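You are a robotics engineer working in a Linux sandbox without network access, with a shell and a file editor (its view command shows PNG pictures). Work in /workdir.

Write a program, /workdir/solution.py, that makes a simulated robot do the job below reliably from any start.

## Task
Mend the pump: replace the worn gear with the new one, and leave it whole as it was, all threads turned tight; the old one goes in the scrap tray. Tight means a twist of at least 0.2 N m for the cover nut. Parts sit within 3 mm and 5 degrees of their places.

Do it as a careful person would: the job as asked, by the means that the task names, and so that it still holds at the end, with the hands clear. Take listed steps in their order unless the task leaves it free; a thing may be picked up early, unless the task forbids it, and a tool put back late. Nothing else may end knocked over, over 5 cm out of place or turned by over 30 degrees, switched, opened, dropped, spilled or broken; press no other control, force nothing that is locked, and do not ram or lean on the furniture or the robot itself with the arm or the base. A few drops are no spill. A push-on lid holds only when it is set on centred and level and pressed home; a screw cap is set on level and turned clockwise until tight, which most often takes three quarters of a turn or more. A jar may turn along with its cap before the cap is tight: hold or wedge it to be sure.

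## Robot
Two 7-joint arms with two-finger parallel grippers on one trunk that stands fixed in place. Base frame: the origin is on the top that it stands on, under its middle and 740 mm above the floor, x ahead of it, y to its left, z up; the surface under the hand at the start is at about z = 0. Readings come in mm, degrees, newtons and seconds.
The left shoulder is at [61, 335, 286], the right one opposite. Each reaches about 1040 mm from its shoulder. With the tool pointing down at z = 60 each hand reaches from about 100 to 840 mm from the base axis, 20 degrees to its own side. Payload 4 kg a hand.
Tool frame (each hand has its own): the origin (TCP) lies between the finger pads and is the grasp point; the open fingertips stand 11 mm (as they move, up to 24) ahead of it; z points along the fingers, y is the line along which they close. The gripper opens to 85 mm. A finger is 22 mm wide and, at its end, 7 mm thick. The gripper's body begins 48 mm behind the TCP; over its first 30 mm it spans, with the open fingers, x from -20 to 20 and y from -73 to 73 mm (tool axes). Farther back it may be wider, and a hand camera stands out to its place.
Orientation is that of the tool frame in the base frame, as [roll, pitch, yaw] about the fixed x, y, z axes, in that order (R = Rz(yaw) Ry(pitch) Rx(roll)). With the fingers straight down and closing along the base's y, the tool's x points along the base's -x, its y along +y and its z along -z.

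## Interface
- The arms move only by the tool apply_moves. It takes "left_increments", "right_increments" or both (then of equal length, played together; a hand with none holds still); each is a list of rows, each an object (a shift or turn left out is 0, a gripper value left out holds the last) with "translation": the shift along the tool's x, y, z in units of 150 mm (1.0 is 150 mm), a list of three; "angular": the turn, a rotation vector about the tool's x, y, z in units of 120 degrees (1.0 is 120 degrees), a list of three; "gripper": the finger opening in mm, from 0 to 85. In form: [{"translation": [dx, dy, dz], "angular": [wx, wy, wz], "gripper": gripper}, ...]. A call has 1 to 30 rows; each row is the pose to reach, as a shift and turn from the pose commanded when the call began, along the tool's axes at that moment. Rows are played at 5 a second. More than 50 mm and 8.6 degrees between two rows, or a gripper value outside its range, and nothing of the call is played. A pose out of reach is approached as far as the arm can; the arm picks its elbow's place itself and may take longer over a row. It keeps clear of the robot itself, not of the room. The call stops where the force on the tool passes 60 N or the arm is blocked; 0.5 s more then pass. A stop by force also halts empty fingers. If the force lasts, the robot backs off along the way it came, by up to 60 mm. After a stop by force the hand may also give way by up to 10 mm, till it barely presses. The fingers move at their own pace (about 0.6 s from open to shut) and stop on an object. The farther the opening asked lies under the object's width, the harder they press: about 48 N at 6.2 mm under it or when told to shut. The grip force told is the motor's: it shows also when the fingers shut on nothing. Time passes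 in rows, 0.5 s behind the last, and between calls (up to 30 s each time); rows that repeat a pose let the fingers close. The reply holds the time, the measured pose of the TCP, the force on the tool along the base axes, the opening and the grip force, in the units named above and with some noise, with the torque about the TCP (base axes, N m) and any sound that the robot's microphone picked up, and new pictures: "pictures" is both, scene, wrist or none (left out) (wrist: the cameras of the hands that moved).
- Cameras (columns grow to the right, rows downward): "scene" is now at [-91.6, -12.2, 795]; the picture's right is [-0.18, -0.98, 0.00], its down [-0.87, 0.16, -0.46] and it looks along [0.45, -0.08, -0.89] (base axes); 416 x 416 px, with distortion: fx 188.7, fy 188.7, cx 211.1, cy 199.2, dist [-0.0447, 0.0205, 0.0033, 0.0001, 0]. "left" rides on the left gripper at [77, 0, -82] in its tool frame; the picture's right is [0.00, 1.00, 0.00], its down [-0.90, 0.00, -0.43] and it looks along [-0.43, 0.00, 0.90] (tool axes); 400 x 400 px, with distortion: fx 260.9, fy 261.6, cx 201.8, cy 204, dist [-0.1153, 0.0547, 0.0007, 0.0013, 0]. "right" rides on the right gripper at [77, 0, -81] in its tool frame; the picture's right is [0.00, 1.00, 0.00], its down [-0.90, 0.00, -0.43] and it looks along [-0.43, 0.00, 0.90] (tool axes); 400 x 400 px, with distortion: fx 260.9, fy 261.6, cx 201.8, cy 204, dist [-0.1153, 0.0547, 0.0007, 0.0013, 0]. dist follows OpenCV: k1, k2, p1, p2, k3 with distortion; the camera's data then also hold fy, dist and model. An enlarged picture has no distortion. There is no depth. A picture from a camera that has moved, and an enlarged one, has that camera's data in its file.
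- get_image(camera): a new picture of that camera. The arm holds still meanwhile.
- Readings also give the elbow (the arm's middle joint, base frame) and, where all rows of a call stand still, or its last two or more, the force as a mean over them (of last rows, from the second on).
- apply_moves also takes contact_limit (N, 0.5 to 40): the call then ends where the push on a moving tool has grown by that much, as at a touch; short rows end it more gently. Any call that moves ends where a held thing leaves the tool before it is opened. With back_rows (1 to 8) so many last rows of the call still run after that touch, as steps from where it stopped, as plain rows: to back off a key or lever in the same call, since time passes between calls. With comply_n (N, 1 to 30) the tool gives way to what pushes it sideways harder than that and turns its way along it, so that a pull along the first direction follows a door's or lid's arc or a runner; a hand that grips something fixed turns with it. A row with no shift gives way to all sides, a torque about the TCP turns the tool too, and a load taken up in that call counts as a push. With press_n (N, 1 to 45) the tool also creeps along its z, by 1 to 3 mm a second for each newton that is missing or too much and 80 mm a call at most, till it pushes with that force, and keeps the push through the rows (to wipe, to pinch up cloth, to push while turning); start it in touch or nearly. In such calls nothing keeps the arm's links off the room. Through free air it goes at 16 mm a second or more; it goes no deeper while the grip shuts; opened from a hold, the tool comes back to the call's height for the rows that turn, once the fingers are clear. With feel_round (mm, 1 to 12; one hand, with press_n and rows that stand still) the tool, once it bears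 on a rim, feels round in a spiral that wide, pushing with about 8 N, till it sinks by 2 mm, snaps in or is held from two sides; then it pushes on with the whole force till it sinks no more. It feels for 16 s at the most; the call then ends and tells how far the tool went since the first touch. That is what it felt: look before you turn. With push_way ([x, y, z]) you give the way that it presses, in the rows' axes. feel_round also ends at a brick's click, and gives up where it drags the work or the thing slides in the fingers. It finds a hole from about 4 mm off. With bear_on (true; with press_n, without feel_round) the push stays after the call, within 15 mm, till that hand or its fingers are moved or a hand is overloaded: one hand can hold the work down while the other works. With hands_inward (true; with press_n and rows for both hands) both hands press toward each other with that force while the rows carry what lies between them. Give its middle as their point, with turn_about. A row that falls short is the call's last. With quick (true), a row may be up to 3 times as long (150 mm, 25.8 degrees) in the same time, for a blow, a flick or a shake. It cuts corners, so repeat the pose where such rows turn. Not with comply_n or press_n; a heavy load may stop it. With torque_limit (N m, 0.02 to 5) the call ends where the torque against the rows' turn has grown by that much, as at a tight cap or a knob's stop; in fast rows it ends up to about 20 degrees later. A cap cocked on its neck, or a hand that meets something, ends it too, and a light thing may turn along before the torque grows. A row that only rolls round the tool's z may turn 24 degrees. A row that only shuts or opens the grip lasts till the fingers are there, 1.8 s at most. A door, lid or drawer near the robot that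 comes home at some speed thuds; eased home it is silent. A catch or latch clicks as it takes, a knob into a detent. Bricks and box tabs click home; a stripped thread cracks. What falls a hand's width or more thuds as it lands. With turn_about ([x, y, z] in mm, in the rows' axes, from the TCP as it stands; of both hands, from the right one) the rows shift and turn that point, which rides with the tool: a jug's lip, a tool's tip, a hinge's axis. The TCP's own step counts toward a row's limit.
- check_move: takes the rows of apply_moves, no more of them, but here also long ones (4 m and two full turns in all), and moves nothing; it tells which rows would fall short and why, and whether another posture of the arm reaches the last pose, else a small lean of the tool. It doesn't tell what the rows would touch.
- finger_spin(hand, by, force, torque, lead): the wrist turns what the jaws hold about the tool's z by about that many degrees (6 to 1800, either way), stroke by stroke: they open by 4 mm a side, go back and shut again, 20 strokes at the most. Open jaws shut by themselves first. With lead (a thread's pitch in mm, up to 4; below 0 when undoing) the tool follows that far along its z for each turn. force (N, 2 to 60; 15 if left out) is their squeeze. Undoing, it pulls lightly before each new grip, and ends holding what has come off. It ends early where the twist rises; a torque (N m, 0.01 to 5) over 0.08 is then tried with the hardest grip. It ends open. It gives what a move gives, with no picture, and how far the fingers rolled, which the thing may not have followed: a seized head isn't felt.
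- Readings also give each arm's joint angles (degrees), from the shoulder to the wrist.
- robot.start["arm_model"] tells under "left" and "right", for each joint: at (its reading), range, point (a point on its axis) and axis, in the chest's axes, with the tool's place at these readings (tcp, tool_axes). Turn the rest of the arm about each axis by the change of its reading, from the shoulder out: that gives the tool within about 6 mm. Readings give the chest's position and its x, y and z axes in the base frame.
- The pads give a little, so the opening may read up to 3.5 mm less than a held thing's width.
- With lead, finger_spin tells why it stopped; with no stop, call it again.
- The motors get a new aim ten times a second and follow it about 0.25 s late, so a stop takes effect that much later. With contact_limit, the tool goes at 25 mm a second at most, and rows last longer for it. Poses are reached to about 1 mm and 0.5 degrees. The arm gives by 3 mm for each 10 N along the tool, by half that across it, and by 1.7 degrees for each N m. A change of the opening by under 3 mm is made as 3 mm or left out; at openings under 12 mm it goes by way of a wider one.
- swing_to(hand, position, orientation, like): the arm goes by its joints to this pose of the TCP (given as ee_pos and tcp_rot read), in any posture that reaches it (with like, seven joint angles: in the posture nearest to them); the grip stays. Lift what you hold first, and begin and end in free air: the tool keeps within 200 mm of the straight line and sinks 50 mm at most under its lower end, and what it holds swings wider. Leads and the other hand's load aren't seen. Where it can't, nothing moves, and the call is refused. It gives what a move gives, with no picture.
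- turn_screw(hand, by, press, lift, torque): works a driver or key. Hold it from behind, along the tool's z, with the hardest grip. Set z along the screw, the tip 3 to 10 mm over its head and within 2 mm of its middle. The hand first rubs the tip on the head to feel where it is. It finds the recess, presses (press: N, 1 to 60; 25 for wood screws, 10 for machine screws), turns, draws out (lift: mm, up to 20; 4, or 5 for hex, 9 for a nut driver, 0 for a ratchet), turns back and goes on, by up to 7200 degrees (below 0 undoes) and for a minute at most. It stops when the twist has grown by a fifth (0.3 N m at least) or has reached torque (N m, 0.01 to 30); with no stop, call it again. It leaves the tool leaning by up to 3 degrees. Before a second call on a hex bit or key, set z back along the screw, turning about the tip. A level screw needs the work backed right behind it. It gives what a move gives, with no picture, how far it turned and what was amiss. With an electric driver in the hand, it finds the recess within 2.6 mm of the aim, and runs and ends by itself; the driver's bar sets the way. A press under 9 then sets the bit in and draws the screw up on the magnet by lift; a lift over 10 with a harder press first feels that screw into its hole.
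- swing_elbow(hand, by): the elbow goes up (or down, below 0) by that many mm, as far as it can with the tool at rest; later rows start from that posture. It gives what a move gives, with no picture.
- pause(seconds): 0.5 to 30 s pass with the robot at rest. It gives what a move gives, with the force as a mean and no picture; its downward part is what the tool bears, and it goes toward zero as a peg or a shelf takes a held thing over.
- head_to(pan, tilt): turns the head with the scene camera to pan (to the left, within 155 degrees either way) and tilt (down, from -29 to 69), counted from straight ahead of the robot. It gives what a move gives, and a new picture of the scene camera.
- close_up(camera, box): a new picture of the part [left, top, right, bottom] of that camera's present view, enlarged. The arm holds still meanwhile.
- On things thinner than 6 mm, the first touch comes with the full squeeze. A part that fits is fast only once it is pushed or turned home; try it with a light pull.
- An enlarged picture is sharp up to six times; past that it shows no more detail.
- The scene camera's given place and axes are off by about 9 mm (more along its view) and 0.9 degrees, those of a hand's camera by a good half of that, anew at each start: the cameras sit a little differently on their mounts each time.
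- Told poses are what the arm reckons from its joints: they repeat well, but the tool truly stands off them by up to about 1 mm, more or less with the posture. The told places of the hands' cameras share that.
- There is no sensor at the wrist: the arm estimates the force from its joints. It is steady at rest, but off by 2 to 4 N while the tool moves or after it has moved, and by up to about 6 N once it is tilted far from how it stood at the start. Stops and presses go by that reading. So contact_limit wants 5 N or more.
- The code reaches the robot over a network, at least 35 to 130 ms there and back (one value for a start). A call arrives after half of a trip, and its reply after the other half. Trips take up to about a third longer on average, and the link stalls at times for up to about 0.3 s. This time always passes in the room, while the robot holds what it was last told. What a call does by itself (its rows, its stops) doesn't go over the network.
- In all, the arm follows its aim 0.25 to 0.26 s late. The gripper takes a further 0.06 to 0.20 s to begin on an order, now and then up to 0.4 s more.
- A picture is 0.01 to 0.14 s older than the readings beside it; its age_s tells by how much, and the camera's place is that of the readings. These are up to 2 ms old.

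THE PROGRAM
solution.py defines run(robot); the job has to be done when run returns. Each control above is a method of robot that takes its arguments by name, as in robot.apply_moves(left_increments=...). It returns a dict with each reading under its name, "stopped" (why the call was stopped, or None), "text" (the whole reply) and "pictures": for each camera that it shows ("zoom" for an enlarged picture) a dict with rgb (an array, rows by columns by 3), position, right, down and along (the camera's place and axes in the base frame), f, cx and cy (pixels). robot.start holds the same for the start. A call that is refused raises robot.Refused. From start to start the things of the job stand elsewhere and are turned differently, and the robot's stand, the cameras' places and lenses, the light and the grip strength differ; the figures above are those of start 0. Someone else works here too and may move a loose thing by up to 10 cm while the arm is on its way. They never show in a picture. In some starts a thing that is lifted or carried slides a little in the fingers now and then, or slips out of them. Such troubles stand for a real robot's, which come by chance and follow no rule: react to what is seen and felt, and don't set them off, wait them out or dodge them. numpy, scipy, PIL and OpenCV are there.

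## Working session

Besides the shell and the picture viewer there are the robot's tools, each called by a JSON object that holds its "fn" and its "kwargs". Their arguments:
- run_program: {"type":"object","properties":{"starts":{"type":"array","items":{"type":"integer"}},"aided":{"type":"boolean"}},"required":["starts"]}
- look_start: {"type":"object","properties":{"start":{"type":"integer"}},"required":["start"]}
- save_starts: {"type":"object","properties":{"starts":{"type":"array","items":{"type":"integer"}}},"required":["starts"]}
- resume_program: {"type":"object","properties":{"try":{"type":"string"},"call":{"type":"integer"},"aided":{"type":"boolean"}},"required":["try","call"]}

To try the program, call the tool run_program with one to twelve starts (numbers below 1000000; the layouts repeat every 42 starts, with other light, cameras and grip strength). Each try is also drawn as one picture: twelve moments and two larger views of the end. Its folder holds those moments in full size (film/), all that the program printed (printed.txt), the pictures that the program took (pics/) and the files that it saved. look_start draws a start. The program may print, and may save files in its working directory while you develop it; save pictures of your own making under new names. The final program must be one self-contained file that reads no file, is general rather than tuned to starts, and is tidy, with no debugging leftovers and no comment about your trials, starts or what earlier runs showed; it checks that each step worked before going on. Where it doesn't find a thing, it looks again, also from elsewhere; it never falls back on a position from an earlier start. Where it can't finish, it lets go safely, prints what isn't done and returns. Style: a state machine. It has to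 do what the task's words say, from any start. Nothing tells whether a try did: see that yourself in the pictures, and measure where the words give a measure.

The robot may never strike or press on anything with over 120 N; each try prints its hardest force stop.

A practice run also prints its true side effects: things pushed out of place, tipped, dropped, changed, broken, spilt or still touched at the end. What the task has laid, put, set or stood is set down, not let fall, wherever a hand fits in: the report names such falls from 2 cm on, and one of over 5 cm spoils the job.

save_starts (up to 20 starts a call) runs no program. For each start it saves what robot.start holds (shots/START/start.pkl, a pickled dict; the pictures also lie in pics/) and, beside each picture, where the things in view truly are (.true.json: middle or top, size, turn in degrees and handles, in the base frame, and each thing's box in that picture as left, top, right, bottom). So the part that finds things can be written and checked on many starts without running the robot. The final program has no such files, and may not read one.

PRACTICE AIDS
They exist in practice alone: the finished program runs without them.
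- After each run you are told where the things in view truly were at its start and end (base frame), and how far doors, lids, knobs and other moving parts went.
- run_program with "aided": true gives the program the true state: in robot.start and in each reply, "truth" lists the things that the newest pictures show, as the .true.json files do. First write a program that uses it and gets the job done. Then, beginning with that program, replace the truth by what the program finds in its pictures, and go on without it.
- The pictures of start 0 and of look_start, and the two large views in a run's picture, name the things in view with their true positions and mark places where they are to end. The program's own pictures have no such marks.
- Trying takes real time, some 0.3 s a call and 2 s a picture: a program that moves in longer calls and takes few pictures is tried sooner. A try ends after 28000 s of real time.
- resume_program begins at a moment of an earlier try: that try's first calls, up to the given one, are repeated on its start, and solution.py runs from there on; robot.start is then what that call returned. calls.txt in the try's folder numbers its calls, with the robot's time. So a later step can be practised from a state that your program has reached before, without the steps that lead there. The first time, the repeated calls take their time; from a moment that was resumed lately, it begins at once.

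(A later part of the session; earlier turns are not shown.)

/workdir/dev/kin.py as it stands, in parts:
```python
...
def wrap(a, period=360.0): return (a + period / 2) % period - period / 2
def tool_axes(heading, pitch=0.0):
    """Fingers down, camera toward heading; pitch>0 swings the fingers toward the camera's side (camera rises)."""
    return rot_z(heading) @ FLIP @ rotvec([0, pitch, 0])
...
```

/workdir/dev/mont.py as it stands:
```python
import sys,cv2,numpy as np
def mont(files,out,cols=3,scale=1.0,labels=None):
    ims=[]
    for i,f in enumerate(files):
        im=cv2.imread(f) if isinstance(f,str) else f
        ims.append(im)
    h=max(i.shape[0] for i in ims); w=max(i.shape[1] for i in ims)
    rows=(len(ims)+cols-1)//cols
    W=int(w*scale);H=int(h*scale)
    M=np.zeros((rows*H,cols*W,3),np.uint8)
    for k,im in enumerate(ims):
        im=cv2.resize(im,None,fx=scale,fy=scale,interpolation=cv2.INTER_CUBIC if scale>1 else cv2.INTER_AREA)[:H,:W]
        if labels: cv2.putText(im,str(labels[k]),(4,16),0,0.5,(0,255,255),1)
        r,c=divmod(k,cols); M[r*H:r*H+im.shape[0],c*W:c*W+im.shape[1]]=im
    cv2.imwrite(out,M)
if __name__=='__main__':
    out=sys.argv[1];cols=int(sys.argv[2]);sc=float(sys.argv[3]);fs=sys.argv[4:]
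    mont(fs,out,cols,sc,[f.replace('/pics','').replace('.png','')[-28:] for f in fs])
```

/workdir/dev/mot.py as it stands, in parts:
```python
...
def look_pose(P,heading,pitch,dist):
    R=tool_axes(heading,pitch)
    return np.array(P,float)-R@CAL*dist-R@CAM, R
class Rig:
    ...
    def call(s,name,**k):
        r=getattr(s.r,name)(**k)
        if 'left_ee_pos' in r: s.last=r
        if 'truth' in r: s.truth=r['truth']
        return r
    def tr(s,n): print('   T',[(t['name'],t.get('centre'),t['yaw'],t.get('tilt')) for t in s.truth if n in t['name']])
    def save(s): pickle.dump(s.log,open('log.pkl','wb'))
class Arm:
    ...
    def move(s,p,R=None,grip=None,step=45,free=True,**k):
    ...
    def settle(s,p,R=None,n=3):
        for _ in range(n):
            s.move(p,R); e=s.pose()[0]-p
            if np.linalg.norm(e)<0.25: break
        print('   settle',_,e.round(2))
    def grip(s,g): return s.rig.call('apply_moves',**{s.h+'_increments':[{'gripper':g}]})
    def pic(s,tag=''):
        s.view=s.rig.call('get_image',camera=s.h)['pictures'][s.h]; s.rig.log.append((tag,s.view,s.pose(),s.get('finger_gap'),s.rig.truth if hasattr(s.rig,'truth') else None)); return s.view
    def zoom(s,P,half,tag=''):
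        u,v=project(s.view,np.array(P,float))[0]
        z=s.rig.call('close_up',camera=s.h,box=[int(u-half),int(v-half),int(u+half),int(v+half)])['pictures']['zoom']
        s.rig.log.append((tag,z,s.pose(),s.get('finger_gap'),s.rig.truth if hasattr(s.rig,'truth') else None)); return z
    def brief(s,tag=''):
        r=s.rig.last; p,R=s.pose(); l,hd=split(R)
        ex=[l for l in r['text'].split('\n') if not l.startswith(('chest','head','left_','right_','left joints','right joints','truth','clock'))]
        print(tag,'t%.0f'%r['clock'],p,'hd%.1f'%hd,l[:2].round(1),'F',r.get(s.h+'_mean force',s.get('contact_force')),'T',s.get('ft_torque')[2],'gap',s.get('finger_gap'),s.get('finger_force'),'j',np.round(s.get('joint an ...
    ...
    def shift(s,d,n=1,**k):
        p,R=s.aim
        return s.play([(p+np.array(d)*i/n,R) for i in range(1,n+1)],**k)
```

{"fn": "run_program", "kwargs": {"starts": [0,1,10], "aided": true}}

```text
start 0: the program ran to its end; ended at 252 s after 130 calls; force stops 0; side effects: none; picture: runs/012_start0/film.png
truly, at the start (base frame, mm): new gear middle [189.0, 233.0, 22.0], turned 177.0 degrees; pump cover middle [213.0, 90.0, 62.0], turned -90.0 degrees; cover nut middle [213.0, 136.0, 73.0], turned -90.0 degrees; cover nut middle [213.0, 44.0, 73.0], turned -90.0 degrees; scrap tray top [203.0, -250.0, 4.0], turned -90.0 degrees; leaflet middle [600.0, -36.0, 133.0], turned -96.0 degrees; gear holder middle [178.0, 420.0, 9.0], turned -90.0 degrees; scrap tray middle [203.0, -250.0, 15.0], turned -90.0 degrees
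truly, at the end (base frame, mm): drive gear middle [213.0, 105.0, 47.0], turned -90.0 degrees; new gear middle [189.0, 233.0, 22.0], turned 177.0 degrees; pump cover middle [323.0, 90.0, 11.0], turned -90.0 degrees; cover nut middle [314.0, 186.0, 14.0], turned 8.0 degrees; cover nut middle [315.0, -5.0, 14.0], turned 23.0 degrees; worn gear middle [213.0, 74.0, 47.0], turned -72.0 degrees; scrap tray top [203.0, -250.0, 4.0], turned -90.0 degrees; gear holder middle [178.0, 420.0, 9.0], turned -90.0 degrees; scrap tray middle [203.0, -250.0, 15.0], turned -90.0 degrees; long roller middle [-27.0, -170.0, 23.0], turned -98.0 degrees; leaflet middle [600.0, -36.0, 133.0], turned -96.0 degrees
ap 25.0 47.5 j [ 37  56 -66  92  54  69 106]
pull t209 [212.7 135.9 104.1] hd-138.2 [-0.1  0. ] F [-1.8, 1.5, -8.7] T 0.22 gap 25.0 47.4 j [ 37  56 -66  93  54  68 107]
turned 4.7 t221 [213.1 135.8 105. ] hd-138.2 [0.  0.3] F [-4.2, -2.5, 0.7] T 0.05 gap 26.9 48.0 j [ 37  57 -66  92  55  69 107]
pull t222 [213.3 135.7 108.6] hd-138.6 [0.1 0.2] F [-0.6, -0.8, 0.9] T -0.09 gap 26.9 48.0 j [ 37  56 -66  92  54  69 106]
   T [('cover nut', [214.0, 136.0, 84.0], 140.0, 0), ('cover nut', [315.0, -5.0, 14.0], 23.0, 0)]
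!! t231 [313.2 185.7  38.8] hd89.8 [-0.1 -0.2] F [-1.1, -1.0, 0.6] T -0.07 gap 26.9 48.2 j [ 48  56 -32  76  32  56   4] stopped in row 1 (right hand): the force on the tool changed by as much as was asked; the commanded pose now lies on the row's line, as far along as the tool got
   T [('cover nut', [314.0, 186.0, 14.0], 8.0, 0), ('cover nut', [315.0, -5.0, 14.0], 23.0, 0)]
   settle 2 [0.3 0.8 0.4]
 t238 [213.3  90.8  84.4] hd90.2 [0.1 0.1] F [-1.6, -1.1, 0.3] T 0.18 gap 50.3 0.1 j [ 47  40 -34 103  30  46  -7]
cover t240 [213.1  90.4  83.6] hd90.1 [-0.   0.1] F [-2.38, -0.35, 0.95] T 0.15 gap 28.1 48.1 j [ 48  40 -34 103  30  46  -7]
 t243 [212.7  90.4 130.3] hd90.2 [0.1 0.1] F [0.4, 0.2, -4.4] T 0.15 gap 28.1 48.2 j [ 46  36 -37 100  26  52  -4]
   T [('pump cover', [213.0, 90.0, 108.0], -90.0, 0), ('cover nut', [314.0, 186.0, 14.0], 8.0, 0), ('cover nut', [315.0, -5.0, 14.0], 23.0, 0)]
!! t247 [322.2  90.1  33.1] hd90.2 [-0.2 -0.1] F [-1.0, -1.0, -4.2] T -0.07 gap 28.1 47.7 j [ 40  49 -30  95  33  45   5] stopped in row 1 (right hand): the force on the tool changed by as much as was asked; the commanded pose now lies on the row's line, as far along as the tool got
 t247 [322.2  90.1  33.1] hd90.2 [-0.2 -0.1] F [-1.0, -1.0, -4.2] T -0.07 gap 28.1 47.7 j [ 40  49 -30  95  33  45   5] stopped in row 1 (right hand): the force on the tool changed by as much as was asked; the commanded pose now lies on the row's line, as far along as the tool got
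   T [('drive gear', [213.0, 105.0, 47.0], -90.0, 0), ('new gear', [189.0, 233.0, 22.0], 177.0, 0), ('pump cover', [323.0, 90.0, 11.0], -90.0, 0), ('cover nut', [314.0, 186.0, 14.0], 8.0, 0), ('cover nut', [315.0, -5.0, 14.0], 23.0, 0), ('worn gear', [213.0, 74.0, 47.0], -72.0, 0), ('scrap tray', None, -90.0, None), ('scrap tray', [203.0, -250.0, 15.0], -90.0, 0), ('long roller', [-27.0, -170.0, 23.0], -98.0, 0), ('gear holder', [178.0, 420.0, 9.0], -90.0, 0), ('leaflet', [600.0, -36.0, 133.0], -96.0, 0)]

start 1: the program ran to its end; ended at 251 s after 128 calls; force stops 0; side effects: none; picture: runs/012_start1/film.png
truly, at the start (base frame, mm): new gear middle [207.0, -137.0, 16.0], turned 61.0 degrees; pump cover middle [510.0, -87.0, 62.0], turned 0.0 degrees; cover nut middle [464.0, -87.0, 73.0], turned 0.0 degrees; cover nut middle [556.0, -87.0, 73.0], turned 0.0 degrees; scrap tray top [850.0, -97.0, 4.0], turned 0.0 degrees; gear holder middle [247.0, -208.0, 9.0], turned -34.0 degrees; leaflet middle [532.0, 300.0, 133.0], turned -3.0 degrees; long roller middle [770.0, -327.0, 23.0], turned -8.0 degrees
truly, at the end (base frame, mm): drive gear middle [494.0, -87.0, 47.0], turned 0.0 degrees; new gear middle [207.0, -137.0, 16.0], turned 61.0 degrees; pump cover middle [511.0, -197.0, 11.0], turned 0.0 degrees; cover nut middle [415.0, -187.0, 14.0], turned 53.0 degrees; cover nut middle [606.0, -188.0, 14.0], turned 67.0 degrees; worn gear middle [525.0, -87.0, 47.0], turned 18.0 degrees; scrap tray top [850.0, -97.0, 4.0], turned 0.0 degrees; gear holder middle [247.0, -208.0, 9.0], turned -34.0 degrees; scrap tray middle [850.0, -97.0, 15.0], turned 0.0 degrees; long roller middle [770.0, -327.0, 23.0], turned -8.0 degrees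; leaflet middle [532.0, 300.0, 133.0], turned -3.0 degrees
54 -66  97  55  66 104]
pull t207 [464.  -87.1 104.6] hd-179.3 [ 0.1 -0.5] F [3.9, -0.5, -9.1] T -0.15 gap 24.9 36.7 j [ -5  54 -66  97  55  66 104]
turned 4.6 t219 [463.2 -87.2 104.6] hd-179.2 [-0.1 -0.1] F [0.7, -2.1, -1.7] T -0.04 gap 26.7 36.8 j [ -6  56 -68  97  56  68 104]
pull t220 [463.6 -87.7 108.9] hd-179.2 [ 0.  -0.2] F [0.5, -1.3, -3.1] T -0.11 gap 26.7 37.0 j [ -6  55 -68  97  55  68 104]
   T [('cover nut', [464.0, -88.0, 84.0], -126.0, 1), ('cover nut', [606.0, -188.0, 14.0], 67.0, 0)]
!! t229 [ 415.3 -187.    38.8] hd0.2 [-0.3 -0. ] F [0.7, -3.9, 0.0] T -0.02 gap 26.7 36.5 j [  8  37 -20 118  25  29 -46] stopped in row 1 (right hand): the force on the tool changed by as much as was asked; the commanded pose now lies on the row's line, as far along as the tool got
   T [('cover nut', [415.0, -187.0, 14.0], 53.0, 0), ('cover nut', [606.0, -188.0, 14.0], 67.0, 0)]
   settle 2 [0.5 0.5 0.5]
 t238 [510.5 -86.5  84.5] hd0.1 [-0.1  0.5] F [-0.9, -0.4, -2.7] T -0.01 gap 49.6 0.1 j [ 14  44 -24  89  20  51 -45]
cover t240 [510.6 -86.5  84.6] hd0.1 [-0.2  0.4] F [-0.56, -1.19, -1.93] T 0.07 gap 28.1 36.8 j [ 14  44 -23  89  21  52 -45]
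 t242 [509.5 -87.4 129.5] hd0.0 [-0.1  0.1] F [1.2, -0.7, -5.3] T -0.07 gap 28.1 36.6 j [ 14  40 -24  87  19  57 -43]
   T [('pump cover', [509.0, -87.0, 106.0], 0.0, 0), ('cover nut', [415.0, -187.0, 14.0], 53.0, 0), ('cover nut', [606.0, -188.0, 14.0], 67.0, 0)]
!! t245 [ 510.5 -197.7   34.4] hd0.1 [-0.1 -0. ] F [1.5, -1.6, -6.4] T 0.07 gap 28.1 36.7 j [  3  45 -21 101  23  39 -37] stopped in row 1 (right hand): the force on the tool changed by as much as was asked; the commanded pose now lies on the row's line, as far along as the tool got
 t245 [ 510.5 -197.7   34.4] hd0.1 [-0.1 -0. ] F [1.5, -1.6, -6.4] T 0.07 gap 28.1 36.7 j [  3  45 -21 101  23  39 -37] stopped in row 1 (right hand): the force on the tool changed by as much as was asked; the commanded pose now lies on the row's line, as far along as the tool got
   T [('drive gear', [494.0, -87.0, 47.0], 0.0, 0), ('new gear', [207.0, -137.0, 16.0], 61.0, 123), ('pump cover', [511.0, -197.0, 11.0], 0.0, 0), ('cover nut', [415.0, -187.0, 14.0], 53.0, 0), ('cover nut', [606.0, -188.0, 14.0], 67.0, 0), ('worn gear', [525.0, -87.0, 47.0], 18.0, 0), ('scrap tray', None, 0.0, None), ('gear holder', [247.0, -208.0, 9.0], -34.0, 0), ('leaflet', [532.0, 300.0, 133.0], -3.0, 0), ('scrap tray', [850.0, -97.0, 15.0], 0.0, 0), ('long roller', [770.0, -327.0, 23.0], -8.0, 0)]

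start 10: the program ran to its end; ended at 249 s after 130 calls; force stops 0; side effects: none; picture: runs/012_start10/film.png
truly, at the start (base frame, mm): new gear middle [82.0, 230.0, 22.0], turned -52.0 degrees; pump cover middle [213.0, -110.0, 62.0], turned -90.0 degrees; cover nut middle [213.0, -64.0, 73.0], turned -90.0 degrees; cover nut middle [213.0, -156.0, 73.0], turned -90.0 degrees; leaflet middle [587.0, 7.0, 133.0], turned -88.0 degrees; scrap tray middle [203.0, -450.0, 15.0], turned -90.0 degrees
truly, at the end (base frame, mm): drive gear middle [213.0, -95.0, 47.0], turned -90.0 degrees; new gear middle [82.0, 230.0, 22.0], turned -52.0 degrees; pump cover middle [323.0, -110.0, 11.0], turned -90.0 degrees; cover nut middle [313.0, -15.0, 14.0], turned -23.0 degrees; cover nut middle [277.0, -186.0, 11.0], turned 5.0 degrees; worn gear middle [213.0, -125.0, 47.0], turned -72.0 degrees; scrap tray top [203.0, -450.0, 4.0], turned -90.0 degrees; gear holder middle [178.0, 220.0, 9.0], turned -90.0 degrees; scrap tray middle [203.0, -450.0, 15.0], turned -90.0 degrees; long roller middle [-27.0, -370.0, 23.0], turned -98.0 degrees; leaflet middle [587.0, 7.0, 133.0], turned -88.0 degrees
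[ 109   44   65  109  -48   59 -104]
pull t206 [212.9 -64.1 104.6] hd81.0 [-0.1  0. ] F [3.4, -5.2, -10.5] T 0.17 gap 26.7 46.9 j [ 109   44   64  109  -48   58 -104]
turned 4.5 t218 [212.5 -64.2 105.8] hd81.4 [ 0.3 -0.2] F [1.1, 0.5, 0.5] T 0.11 gap 24.9 46.8 j [ 109   44   63  109  -46   58 -106]
pull t219 [212.6 -64.5 109.5] hd81.1 [ 0.2 -0.1] F [-0.7, -0.6, -0.5] T 0.08 gap 24.9 47.2 j [ 109   43   63  109  -46   58 -106]
   T [('cover nut', [213.0, -65.0, 84.0], 149.0, 0), ('cover nut', [277.0, -186.0, 11.0], 5.0, 71)]
!! t228 [314.2 -15.7  39.3] hd-89.8 [0.1 0.2] F [0.8, -0.3, 0.7] T 0.08 gap 24.9 46.7 j [ 64  39  16 110 -18  34  53] stopped in row 1 (left hand): the force on the tool changed by as much as was asked; the commanded pose now lies on the row's line, as far along as the tool got
   T [('cover nut', [313.0, -15.0, 14.0], -23.0, 0), ('cover nut', [277.0, -186.0, 11.0], 5.0, 71)]
   settle 2 [ 0.1 -0.2 -0.5]
 t236 [ 213.1 -110.2   83.5] hd-89.7 [0.4 0. ] F [0.0, -3.0, 0.1] T 0.18 gap 49.9 0.0 j [ 82  38  17 100 -15  45  32]
cover t237 [ 213.2 -110.2   83.8] hd-89.7 [0.4 0. ] F [-0.25, -2.52, 0.3] T 0.16 gap 28.1 46.5 j [ 82  37  17 100 -15  45  32]
 t238 [ 212.3 -109.6  129.9] hd-90.2 [-0.  -0.3] F [1.0, -1.4, -6.5] T 0.07 gap 28.1 46.6 j [ 83  33  18  98 -12  51  30]
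   T [('pump cover', [212.0, -110.0, 108.0], -90.0, 1), ('cover nut', [313.0, -15.0, 14.0], -23.0, 0), ('cover nut', [277.0, -186.0, 11.0], 5.0, 71)]
!! t242 [ 323.4 -109.7   33.4] hd-90.2 [0.2 0.1] F [0.0, -1.3, -4.5] T 0.14 gap 28.1 46.6 j [ 68  47  15  92 -16  43  44] stopped in row 1 (left hand): the force on the tool changed by as much as was asked; the commanded pose now lies on the row's line, as far along as the tool got
 t242 [ 323.4 -109.7   33.4] hd-90.2 [0.2 0.1] F [0.0, -1.3, -4.5] T 0.14 gap 28.1 46.6 j [ 68  47  15  92 -16  43  44] stopped in row 1 (left hand): the force on the tool changed by as much as was asked; the commanded pose now lies on the row's line, as far along as the tool got
   T [('drive gear', [213.0, -95.0, 47.0], -90.0, 0), ('new gear', [82.0, 230.0, 22.0], -52.0, 0), ('pump cover', [323.0, -110.0, 11.0], -90.0, 0), ('cover nut', [313.0, -15.0, 14.0], -23.0, 0), ('cover nut', [277.0, -186.0, 11.0], 5.0, 71), ('worn gear', [213.0, -125.0, 47.0], -72.0, 0), ('gear holder', [178.0, 220.0, 9.0], -90.0, 0), ('leaflet', [587.0, 7.0, 133.0], -88.0, 0), ('scrap tray', [203.0, -450.0, 15.0], -90.0, 0), ('long roller', [-27.0, -370.0, 23.0], -98.0, 0)]
```

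```bash
cd /workdir; ls -d runs/*; cut -c1-200 runs/012_start0/printed.txt | head -16
```

```text
runs/002_start1
runs/005_start0
runs/006_start0
runs/007_start0
runs/008_start0
runs/009_start0
runs/010_start0
runs/011_start0
runs/012_start0
runs/012_start1
runs/012_start10
   settle 2 [ 0.5  0.1 -0.3]
turned 4.6 t23 [212.9  43.6  99.9] hd-142.4 [ 0.2 -0.1] F [-3.8, 0.1, 0.7] T 0.06 gap 25.0 47.9 j [ 24  56 -75 110  60  67  94]
turned 4.5 t34 [212.6  43.5 100.4] hd-142.6 [0.  0.1] F [-3.0, -1.6, 0.4] T 0.02 gap 26.5 47.9 j [ 24  56 -75 110  60  67  94]
back 4.6 t39 [212.5  44.2 100.2] hd-82.5 [-0.   0.1] F [-0.4, -0.3, 0.8] T 0.17 gap 40.6 0.1 j [ 110   45   67  113  -50   58 -101]
turned 4.5 t45 [212.5  43.6 100.9] hd-142.1 [-0.1  0.3] F [-6.1, -1.3, 2.0] T 0.02 gap 26.9 47.7 j [ 24  56 -76 110  60  68  94]
back 4.7 t51 [213.2  44.2 101.1] hd-82.7 [0.1 0. ] F [-0.4, 0.0, 1.1] T -0.19 gap 39.8 0.0 j [ 110   44   67  113  -50   58 -102]
turned 4.5 t57 [212.6  43.8 101.9] hd-142.5 [0.  0.1] F [-3.3, -1.1, 1.2] T 0.05 gap 25.0 47.4 j [ 24  56 -76 110  60  68  94]
turned 4.5 t69 [212.2  43.4 103.7] hd-142.3 [-0.   0.2] F [-4.2, -4.1, 3.3] T -0.08 gap 26.5 47.9 j [ 25  53 -72 110  57  64  96]
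turned 4.5 t80 [212.3  43.3 103.6] hd-142.3 [-0.   0.2] F [-6.0, -2.3, -0.3] T 0.2 gap 26.9 47.9 j [ 24  54 -74 110  59  66  95]
pull t81 [212.3  43.3 103.6] hd-142.2 [-0.1  0.3] F [-5.5, -0.6, -9.5] T 0.2 gap 26.9 47.3 j [ 24  54 -74 110  59  66  95]
turned 4.4 t94 [212.5  43.7 104.8] hd-142.1 [0.  0.1] F [-5.2, -2.3, 1.5] T 0.09 gap 25.0 47.8 j [ 24  58 -79 110  62  70  93]
pull t95 [212.5  43.7 104.8] hd-142.3 [0.  0.1] F [-2.9, 0.0, -8.6] T 0.11 gap 25.0 47.3 j [ 24  58 -79 110  62  70  93]
turned 4.6 t107 [212.8  43.7 104.9] hd-142.5 [0.2 0.5] F [-4.1, -1.4, -0.5] T -0.04 gap 26.9 48.0 j [ 25  52 -71 110  56  63  98]
pull t108 [212.7  43.4 109. ] hd-142.6 [ 0.1 -0. ] F [-0.9, -2.2, 0.2] T -0.01 gap 26.9 47.1 j [ 25  51 -71 110  55  63  98]
   T [('cover nut', [213.0, 136.0, 73.0], -90.0, 0), ('cover nut', [214.0, 44.0, 84.0], 136.0, 0)]
!! t116 [313.1  -4.3  38.2] hd89.9 [-0.4 -0.1] F [-1.0, -0.8, -0.4] T 0.01 gap 25.4 47.7 j [ 30  43 -32 112  38  37   3] stopped in row 1 (right hand): the force on the tool changed by as much as was 
```

```bash
cd /workdir; cut -c1-190 runs/012_start10/printed.txt | sed -n 12,18p; for s in 0 1 10; do ls runs/012_start$s/pics/*zoom.png | tail -2; done > /tmp/l; python3 dev/mont.py dev/m.png 3 1.3 $(awk 'NR%2==1' /tmp/l) $(awk 'NR%2==0' /tmp/l)
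```

```text
pull t95 [ 212.8 -156.4  104.8] hd78.0 [-0.3  0.2] F [-1.9, -5.3, -8.8] T 0.01 gap 26.7 47.3 j [ 105   50   59   92  -47   65 -113]
turned 4.7 t107 [ 212.9 -156.   105.2] hd77.7 [-0.1 -0.1] F [-1.2, -2.2, 1.0] T 0.09 gap 24.9 47.0 j [ 106   51   60   92  -47   66 -112]
pull t108 [ 213.2 -155.5  108.6] hd77.7 [-0.2 -0.1] F [-0.2, -4.3, -1.5] T 0.01 gap 24.9 46.5 j [ 106   50   60   92  -47   66 -112]
   T [('cover nut', [213.0, -64.0, 73.0], -90.0, 0), ('cover nut', [213.0, -155.0, 83.0], 146.0, 1)]
!! t115 [ 313.  -205.1  129.8] hd-90.1 [0.4 0.3] F [-0.9, -2.5, -1.1] T -0.04 gap 0.0 37.7 j [ 73  48  18  68 -15  67  35] heard: thud stopped in row 3 (left hand): the held thing left the t
!! t117 [ 314.2 -205.9   42.2] hd-90.1 [0.4 0.1] F [0.4, -3.4, -0.4] T 0.06 gap 0.0 37.7 j [ 72  54  16  72 -15  56  36] stopped in row 1 (left hand): the force on the tool changed by as muc
   T [('cover nut', [213.0, -64.0, 73.0], -90.0, 0), ('cover nut', [277.0, -186.0, 11.0], 5.0, 71)]
```

View /workdir/dev/m.png

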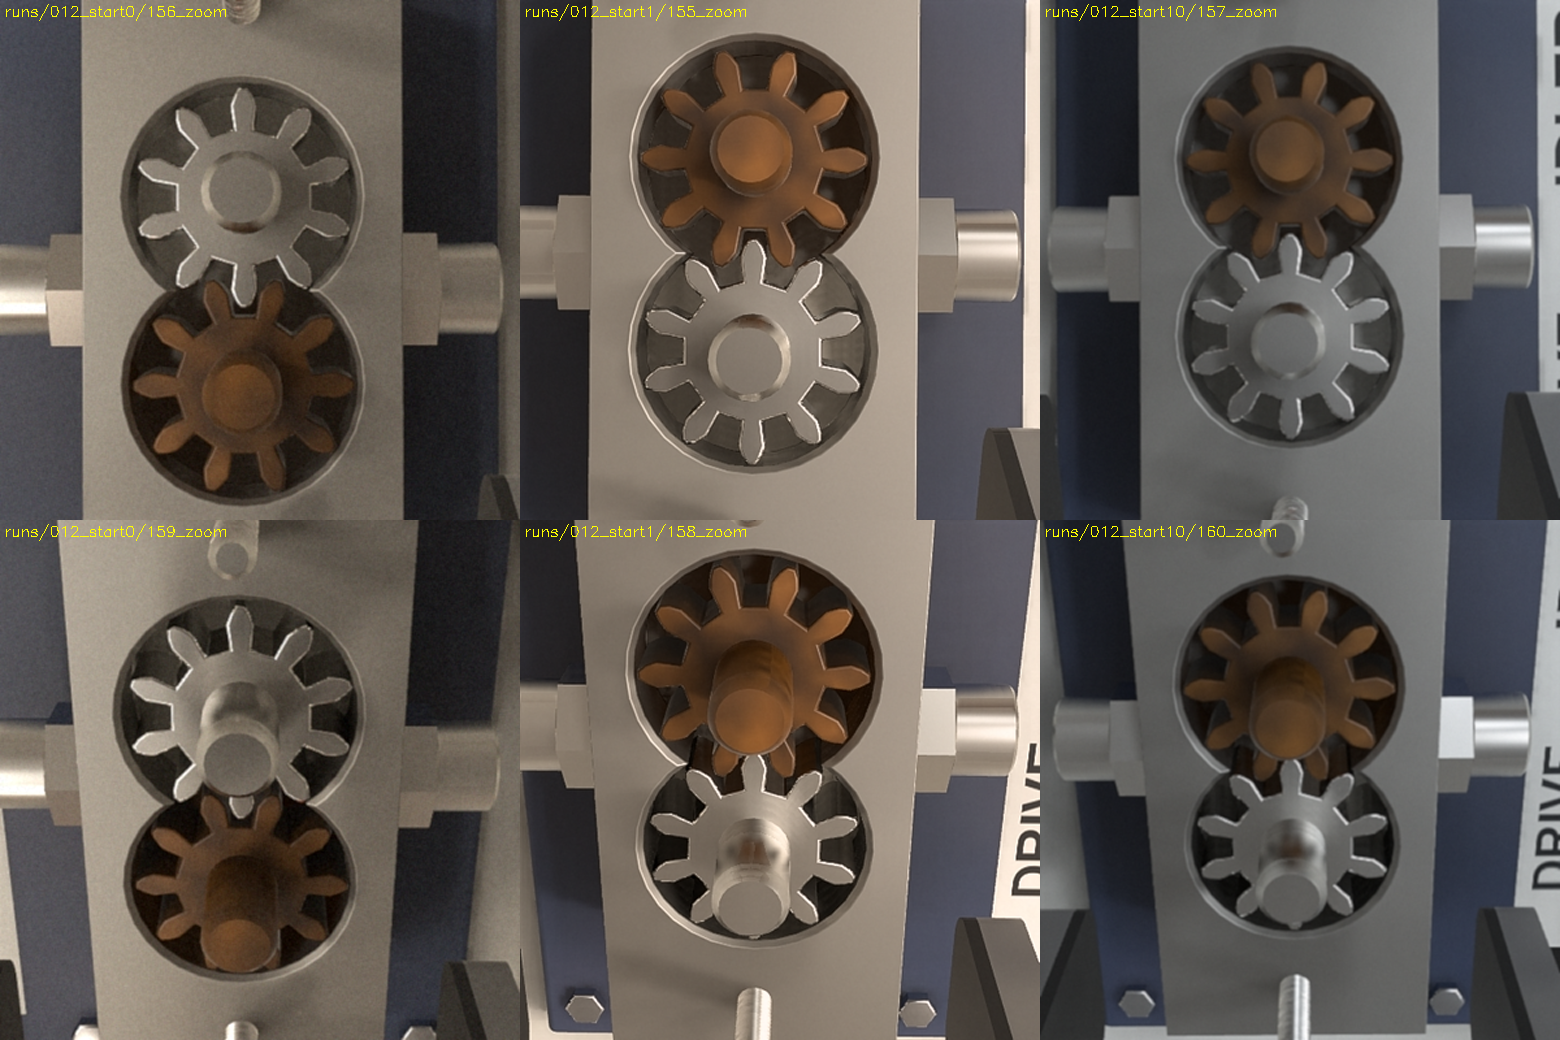

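```bash
cd /workdir; ls runs/012_start0; tail -3 runs/012_start0/calls.txt; cat dev/kin.py dev/mot.py > solution.py; cat >> solution.py <<'E'
def find(b,n): return [t for t in b.truth if t['name']==n and 'centre' in t]
def run(robot):
    b=Rig(robot); b.call('pause',seconds=0.5)
    a=Arm(b,'right'); R=tool_axes(90); c=np.array([213,90.])
    w=np.array([213,74.5])
    # calibration views
    for hd,pi,d in [(90,25,260),(0,0,230),(180,0,230),(-50,10,230)]:
        a.move(*look_pose([*c,40],hd,pi,d)); a.pic('cal'); a.zoom([*c,30],110,'cal')
    a.move([*w,130],R,grip=30); a.move([*w,77],R); a.settle(np.array([*w,77]),R); a.grip(0); a.brief('worn')
    a.pic('worn held0'); a.zoom([*w,50],70,'worn held0')
    a.move([*w,135],R,step=10); a.brief(); a.pic('worn held'); a.zoom([*w,105],70,'worn held'); a.zoom([*w,45],60,'pocket')
    # side view by other hand
    L=Arm(b,'left')
    L.move([330,300,300],tool_axes(-110,40))
    L.move(*look_pose([*w,105],-110,50,260)); L.brief('L'); L.pic('side'); L.zoom([*w,105],34,'side')
    L.zoom([213,136,65],34,'stud')
    L.move([380,380,330],tool_axes(0))
    Rt=tool_axes(20,-20)
    a.move([230,-230,140],Rt); a.move([230,-230,70],Rt); a.pic('tray'); a.move([230,-230,35],Rt,contact_limit=6); a.grip(40)
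    a.move([230,-230,150],Rt); b.tr('worn')
    g=np.array([189,233.])
    a.move([*g,170],R); a.pic('gear'); a.zoom([*g,20],35,'gear')
    a.move([*g,51],R,grip=30); a.settle(np.array([*g,51]),R); a.grip(0); a.brief('new'); b.tr('new')
    a.move([*g,135],R,step=20); 
    a.pic('new held'); a.zoom([*g,105],70,'new held')
    t=find(b,'new gear')[0]; dy=wrap(-72-t['yaw'],36); print(dy)
    R2=tool_axes(90+dy)
    a.move([*w,135],R2); a.move([*w,108],R2); a.settle(np.array([*w,108]),R2); b.tr('gear')
    a.pic('new over'); a.zoom([*w,65],70,'new over')
    a.shift([0,0,-36],6,contact_limit=8); a.brief('in'); b.tr('gear')
    a.grip(30); a.move([*w,140],R2); b.tr('gear')
    a.pic('new in'); a.zoom([*c,50],70,'new in')
    k=np.array(find(b,'pump cover')[0]['centre'][:2])
    a.move([*k,140],R,grip=50); a.pic('cover table'); a.zoom([*k,10],110,'cover table')
    a.move([*k,33.5],R); a.settle(np.array([*k,33.5]),R); a.grip(0); a.move([*k,135],R,step=20)
    a.move([*c,135],R); a.move([*c,118],R); a.settle(np.array([*c,118]),R); b.tr('cover'); a.pic('cover over')
    a.shift([0,0,-38],6,contact_limit=10); a.brief('on'); b.tr('cover')
    a.grip(50); a.move([*c,150],R); b.tr('cover')
    n=np.array(find(b,'cover nut')[0]['centre'][:2]); s=np.array([213,136.])
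    a.move([*n,150],R); a.pic('nut table'); a.zoom([*n,14],35,'nut table')
    a.move([*n,39],R); a.settle(np.array([*n,39]),R); a.grip(0); a.move([*n,135],R,step=20)
    a.move([*s,135],R); a.settle(np.array([*s,125]),R); a.pic('nut over'); a.zoom([*s,90],70,'nut over'); b.tr('nut')
    a.shift([0,0,-26],6,contact_limit=6); a.brief('nut on'); b.tr('nut')
    b.save()
    for i in range(5):
        r=b.call('finger_spin',hand='right',by=1800,force=25,torque=0.45,lead=1.0); a.brief('spin'); b.tr('nut')
        if 'stopped' in r['text']: break
E
```

```text
calls.txt
film
film.png
log.pkl
pics
printed.txt
solution.py
128 251.9 s apply_moves
129 252.0 s get_image
130 252.1 s close_up
```

{"fn": "resume_program", "kwargs": {"try": "012_start0", "call": 130, "aided": true}}

```text
start 0: the program ran to its end; ended at 458 s after 97 calls; force stops 0; side effects: gp nut0 is still touched; picture: runs/013_start0/film.png
truly, at the start (base frame, mm): new gear middle [189.0, 233.0, 22.0], turned 177.0 degrees; pump cover middle [213.0, 90.0, 62.0], turned -90.0 degrees; cover nut middle [213.0, 136.0, 73.0], turned -90.0 degrees; cover nut middle [213.0, 44.0, 73.0], turned -90.0 degrees; scrap tray top [203.0, -250.0, 4.0], turned -90.0 degrees; leaflet middle [600.0, -36.0, 133.0], turned -96.0 degrees; gear holder middle [178.0, 420.0, 9.0], turned -90.0 degrees; scrap tray middle [203.0, -250.0, 15.0], turned -90.0 degrees
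truly, at the end (base frame, mm): drive gear middle [213.0, 105.0, 47.0], turned -90.0 degrees; new gear middle [213.0, 75.0, 47.0], turned -180.0 degrees; pump cover middle [214.0, 90.0, 62.0], turned -90.0 degrees; cover nut middle [213.0, 136.0, 76.0], turned -87.0 degrees; cover nut middle [315.0, -5.0, 14.0], turned 23.0 degrees; worn gear middle [231.0, -236.0, 23.0], turned -130.0 degrees; scrap tray top [203.0, -250.0, 4.0], turned -90.0 degrees; gear holder middle [178.0, 420.0, 9.0], turned -90.0 degrees; long roller middle [-27.0, -170.0, 23.0], turned -98.0 degrees; scrap tray middle [203.0, -250.0, 15.0], turned -90.0 degrees; leaflet middle [600.0, -36.0, 133.0], turned -96.0 degrees
 -236.0, 23.0], -130.0, 43), ('gear holder', [178.0, 420.0, 9.0], -90.0, 0)]
   settle 2 [ 0.2 -0.1  0.5]
   settle 2 [-0.2 -0.3 -0.1]
   T [('pump cover', [213.0, 89.0, 95.0], -90.0, 1), ('cover nut', [314.0, 186.0, 14.0], 8.0, 0), ('cover nut', [315.0, -5.0, 14.0], 23.0, 0)]
!! t337 [212.9  90.5  85. ] hd90.2 [ 0.1 -0.1] F [-1.3, -1.2, -4.0] T -0.01 gap 28.1 48.0 j [ 47  40 -35 103  31  46  -8] stopped in row 6 (right hand): the force on the tool changed by as much as was asked; the commanded pose now lies on the row's line, as far along as the tool got
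on t337 [212.9  90.5  85. ] hd90.2 [ 0.1 -0.1] F [-1.3, -1.2, -4.0] T -0.01 gap 28.1 48.0 j [ 47  40 -35 103  31  46  -8] stopped in row 6 (right hand): the force on the tool changed by as much as was asked; the commanded pose now lies on the row's line, as far along as the tool got
   T [('pump cover', [214.0, 90.0, 62.0], -90.0, 0), ('cover nut', [314.0, 186.0, 14.0], 8.0, 0), ('cover nut', [315.0, -5.0, 14.0], 23.0, 0)]
   T [('pump cover', [214.0, 90.0, 62.0], -90.0, 0), ('cover nut', [314.0, 186.0, 14.0], 8.0, 0), ('cover nut', [315.0, -5.0, 14.0], 23.0, 0)]
   settle 2 [ 0.  -0.8 -1. ]
   settle 2 [ 0.6 -0.3  0.4]
   T [('cover nut', [214.0, 136.0, 100.0], 9.0, 0), ('cover nut', [315.0, -5.0, 14.0], 23.0, 0)]
!! t352 [212.7 135.8 112.6] hd90.4 [0.2 0.1] F [-1.0, -1.4, -1.0] T 0.03 gap 26.9 47.5 j [ 49  42 -37  93  29  55  -6] stopped in row 5 (right hand): the force on the tool changed by as much as was asked; the commanded pose now lies on the row's line, as far along as the tool got
nut on t352 [212.7 135.8 112.6] hd90.4 [0.2 0.1] F [-1.0, -1.4, -1.0] T 0.03 gap 26.9 47.5 j [ 49  42 -37  93  29  55  -6] stopped in row 5 (right hand): the force on the tool changed by as much as was asked; the commanded pose now lies on the row's line, as far along as the tool got
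   T [('cover nut', [213.0, 136.0, 87.0], 9.0, 0), ('cover nut', [315.0, -5.0, 14.0], 23.0, 0)]
spin t416 [212.5 135.9 110.7] hd-120.1 [-0.1 -0.3] F [-0.8, -0.84, 0.1] T 0.2 gap 40.2 0.1 j [  92   39   32   95  -24   53 -171] fingers rolled: 930.0 strokes: 6
   T [('cover nut', [213.0, 136.0, 77.0], 173.0, 0), ('cover nut', [315.0, -5.0, 14.0], 23.0, 0)]
spin t458 [212.8 135.1 113.7] hd34.7 [ 0.7 -0.1] F [-1.48, -0.21, 1.33] T -0.02 gap 0.0 38.8 j [ 65  36 -10  94   7  49 -43] fingers rolled: 244.0 strokes: 3 stopped: the grip shut on nothing
   T [('cover nut', [213.0, 136.0, 76.0], -87.0, 0), ('cover nut', [315.0, -5.0, 14.0], 23.0, 0)]
```

```bash
cd /workdir; cut -c1-210 runs/013_start0/printed.txt | head -22; ls runs/013_start0
```

```text
   settle 2 [-0.2 -0.2  0.4]
worn t278 [212.7  74.3  77.3] hd89.6 [-0.3  0.1] F [-1.5, -1.12, 1.38] T 0.07 gap 12.1 47.6 j [ 47  40 -34 106  31  44  -8]
 t280 [213.7  75.2 135.5] hd90.2 [ 0.  -0.1] F [-0.6, -1.1, 0.7] T -0.06 gap 12.1 47.9 j [ 44  34 -38 103  26  52  -3]
L t290 [244.  164.1 230.3] hd-110.3 [-46.8  17.7] F [1.5, 1.1, -0.1] T -0.07 gap 85.0 0.1 j [  3  14  18 134 -44  75 155]
!! t299 [ 230.  -230.3   54.4] hd20.0 [-7.1 18.7] F [-0.2, 0.0, 1.4] T -0.01 gap 12.1 47.9 j [ 12  33 -19 133  12  37 -21] stopped in row 1 (right hand): the force on the tool changed by as much as was asked; t
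   T [('worn gear', [231.0, -236.0, 23.0], -130.0, 43)]
   settle 2 [ 0.   0.9 -0.1]
new t309 [188.6 233.6  50.9] hd90.1 [ 0.  -0.1] F [-0.01, -0.52, -0.41] T -0.14 gap 12.1 47.8 j [ 61  56 -32  75  31  58  -8]
   T [('new gear', [189.0, 232.0, 22.0], 176.0, 1)]
4.0
   settle 2 [-0.6  0.1  0.9]
   T [('drive gear', [213.0, 105.0, 47.0], -90.0, 0), ('new gear', [213.0, 73.0, 80.0], -180.0, 1), ('worn gear', [231.0, -236.0, 23.0], -130.0, 43), ('gear holder', [178.0, 420.0, 9.0], -90.0, 0)]
in t318 [212.4  75.6  75.8] hd93.9 [ 0.4 -0.3] F [-0.9, 1.2, 5.9] T 0.01 gap 12.1 48.1 j [ 46  40 -36 107  33  43  -6]
   T [('drive gear', [213.0, 105.0, 47.0], -90.0, 0), ('new gear', [213.0, 74.0, 47.0], -180.0, 0), ('worn gear', [231.0, -236.0, 23.0], -130.0, 43), ('gear holder', [178.0, 420.0, 9.0], -90.0, 0)]
   T [('drive gear', [213.0, 105.0, 47.0], -90.0, 0), ('new gear', [213.0, 74.0, 47.0], -180.0, 0), ('worn gear', [231.0, -236.0, 23.0], -130.0, 43), ('gear holder', [178.0, 420.0, 9.0], -90.0, 0)]
   settle 2 [ 0.2 -0.1  0.5]
   settle 2 [-0.2 -0.3 -0.1]
   T [('pump cover', [213.0, 89.0, 95.0], -90.0, 1), ('cover nut', [314.0, 186.0, 14.0], 8.0, 0), ('cover nut', [315.0, -5.0, 14.0], 23.0, 0)]
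!! t337 [212.9  90.5  85. ] hd90.2 [ 0.1 -0.1] F [-1.3, -1.2, -4.0] T -0.01 gap 28.1 48.0 j [ 47  40 -35 103  31  46  -8] stopped in row 6 (right hand): the force on the tool changed by as much as was asked; th
on t337 [212.9  90.5  85. ] hd90.2 [ 0.1 -0.1] F [-1.3, -1.2, -4.0] T -0.01 gap 28.1 48.0 j [ 47  40 -35 103  31  46  -8] stopped in row 6 (right hand): the force on the tool changed by as much as was asked; th
   T [('pump cover', [214.0, 90.0, 62.0], -90.0, 0), ('cover nut', [314.0, 186.0, 14.0], 8.0, 0), ('cover nut', [315.0, -5.0, 14.0], 23.0, 0)]
   T [('pump cover', [214.0, 90.0, 62.0], -90.0, 0), ('cover nut', [314.0, 186.0, 14.0], 8.0, 0), ('cover nut', [315.0, -5.0, 14.0], 23.0, 0)]
calls.txt
film
film.png
log.pkl
pics
printed.txt
solution.py
```

```bash
cd /workdir; cat > dev/show.py <<'E'
import sys,pickle,cv2,numpy as np
sys.path.insert(0,'dev')
from mont import mont
L=pickle.load(open(sys.argv[1]+'/log.pkl','rb'))
if len(sys.argv)==2:
    print([(i,l[0],'z' if 'dist' not in l[1] else '') for i,l in enumerate(L)])
else:
    idx=[int(i) for i in sys.argv[4:]]
    mont([L[i][1]['rgb'][...,::-1].copy() for i in idx],'dev/m.png',int(sys.argv[2]),float(sys.argv[3]),[f'{i} {L[i][0]}' for i in idx])
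E
python3 dev/show.py runs/013_start0; python3 dev/show.py runs/012_start0;  python3 dev/show.py runs/013_start0 4 1.0 11 12 14 15 18 20 22 26 27 29 30 31
```

```text
[(0, 'cal', ''), (1, 'cal', 'z'), (2, 'cal', ''), (3, 'cal', 'z'), (4, 'cal', ''), (5, 'cal', 'z'), (6, 'cal', ''), (7, 'cal', 'z'), (8, 'worn held0', ''), (9, 'worn held0', 'z'), (10, 'worn held', ''), (11, 'worn held', 'z'), (12, 'pocket', 'z'), (13, 'side', ''), (14, 'side', 'z'), (15, 'stud', 'z'), (16, 'tray', ''), (17, 'gear', ''), (18, 'gear', 'z'), (19, 'new held', ''), (20, 'new held', 'z'), (21, 'new over', ''), (22, 'new over', 'z'), (23, 'new in', ''), (24, 'new in', 'z'), (25, 'cover table', ''), (26, 'cover table', 'z'), (27, 'cover over', ''), (28, 'nut table', ''), (29, 'nut table', 'z'), (30, 'nut over', ''), (31, 'nut over', 'z')]
[(0, 'pump', ''), (1, 'pump', 'z'), (2, 'held nut', ''), (3, 'held nut', 'z'), (4, 'held nut', ''), (5, 'held nut', 'z'), (6, 'cover', ''), (7, 'cover', 'z'), (8, 'held cover0', ''), (9, 'held cover', ''), (10, 'open', ''), (11, 'open', 'z'), (12, 'open2', ''), (13, 'open2', 'z')]
```

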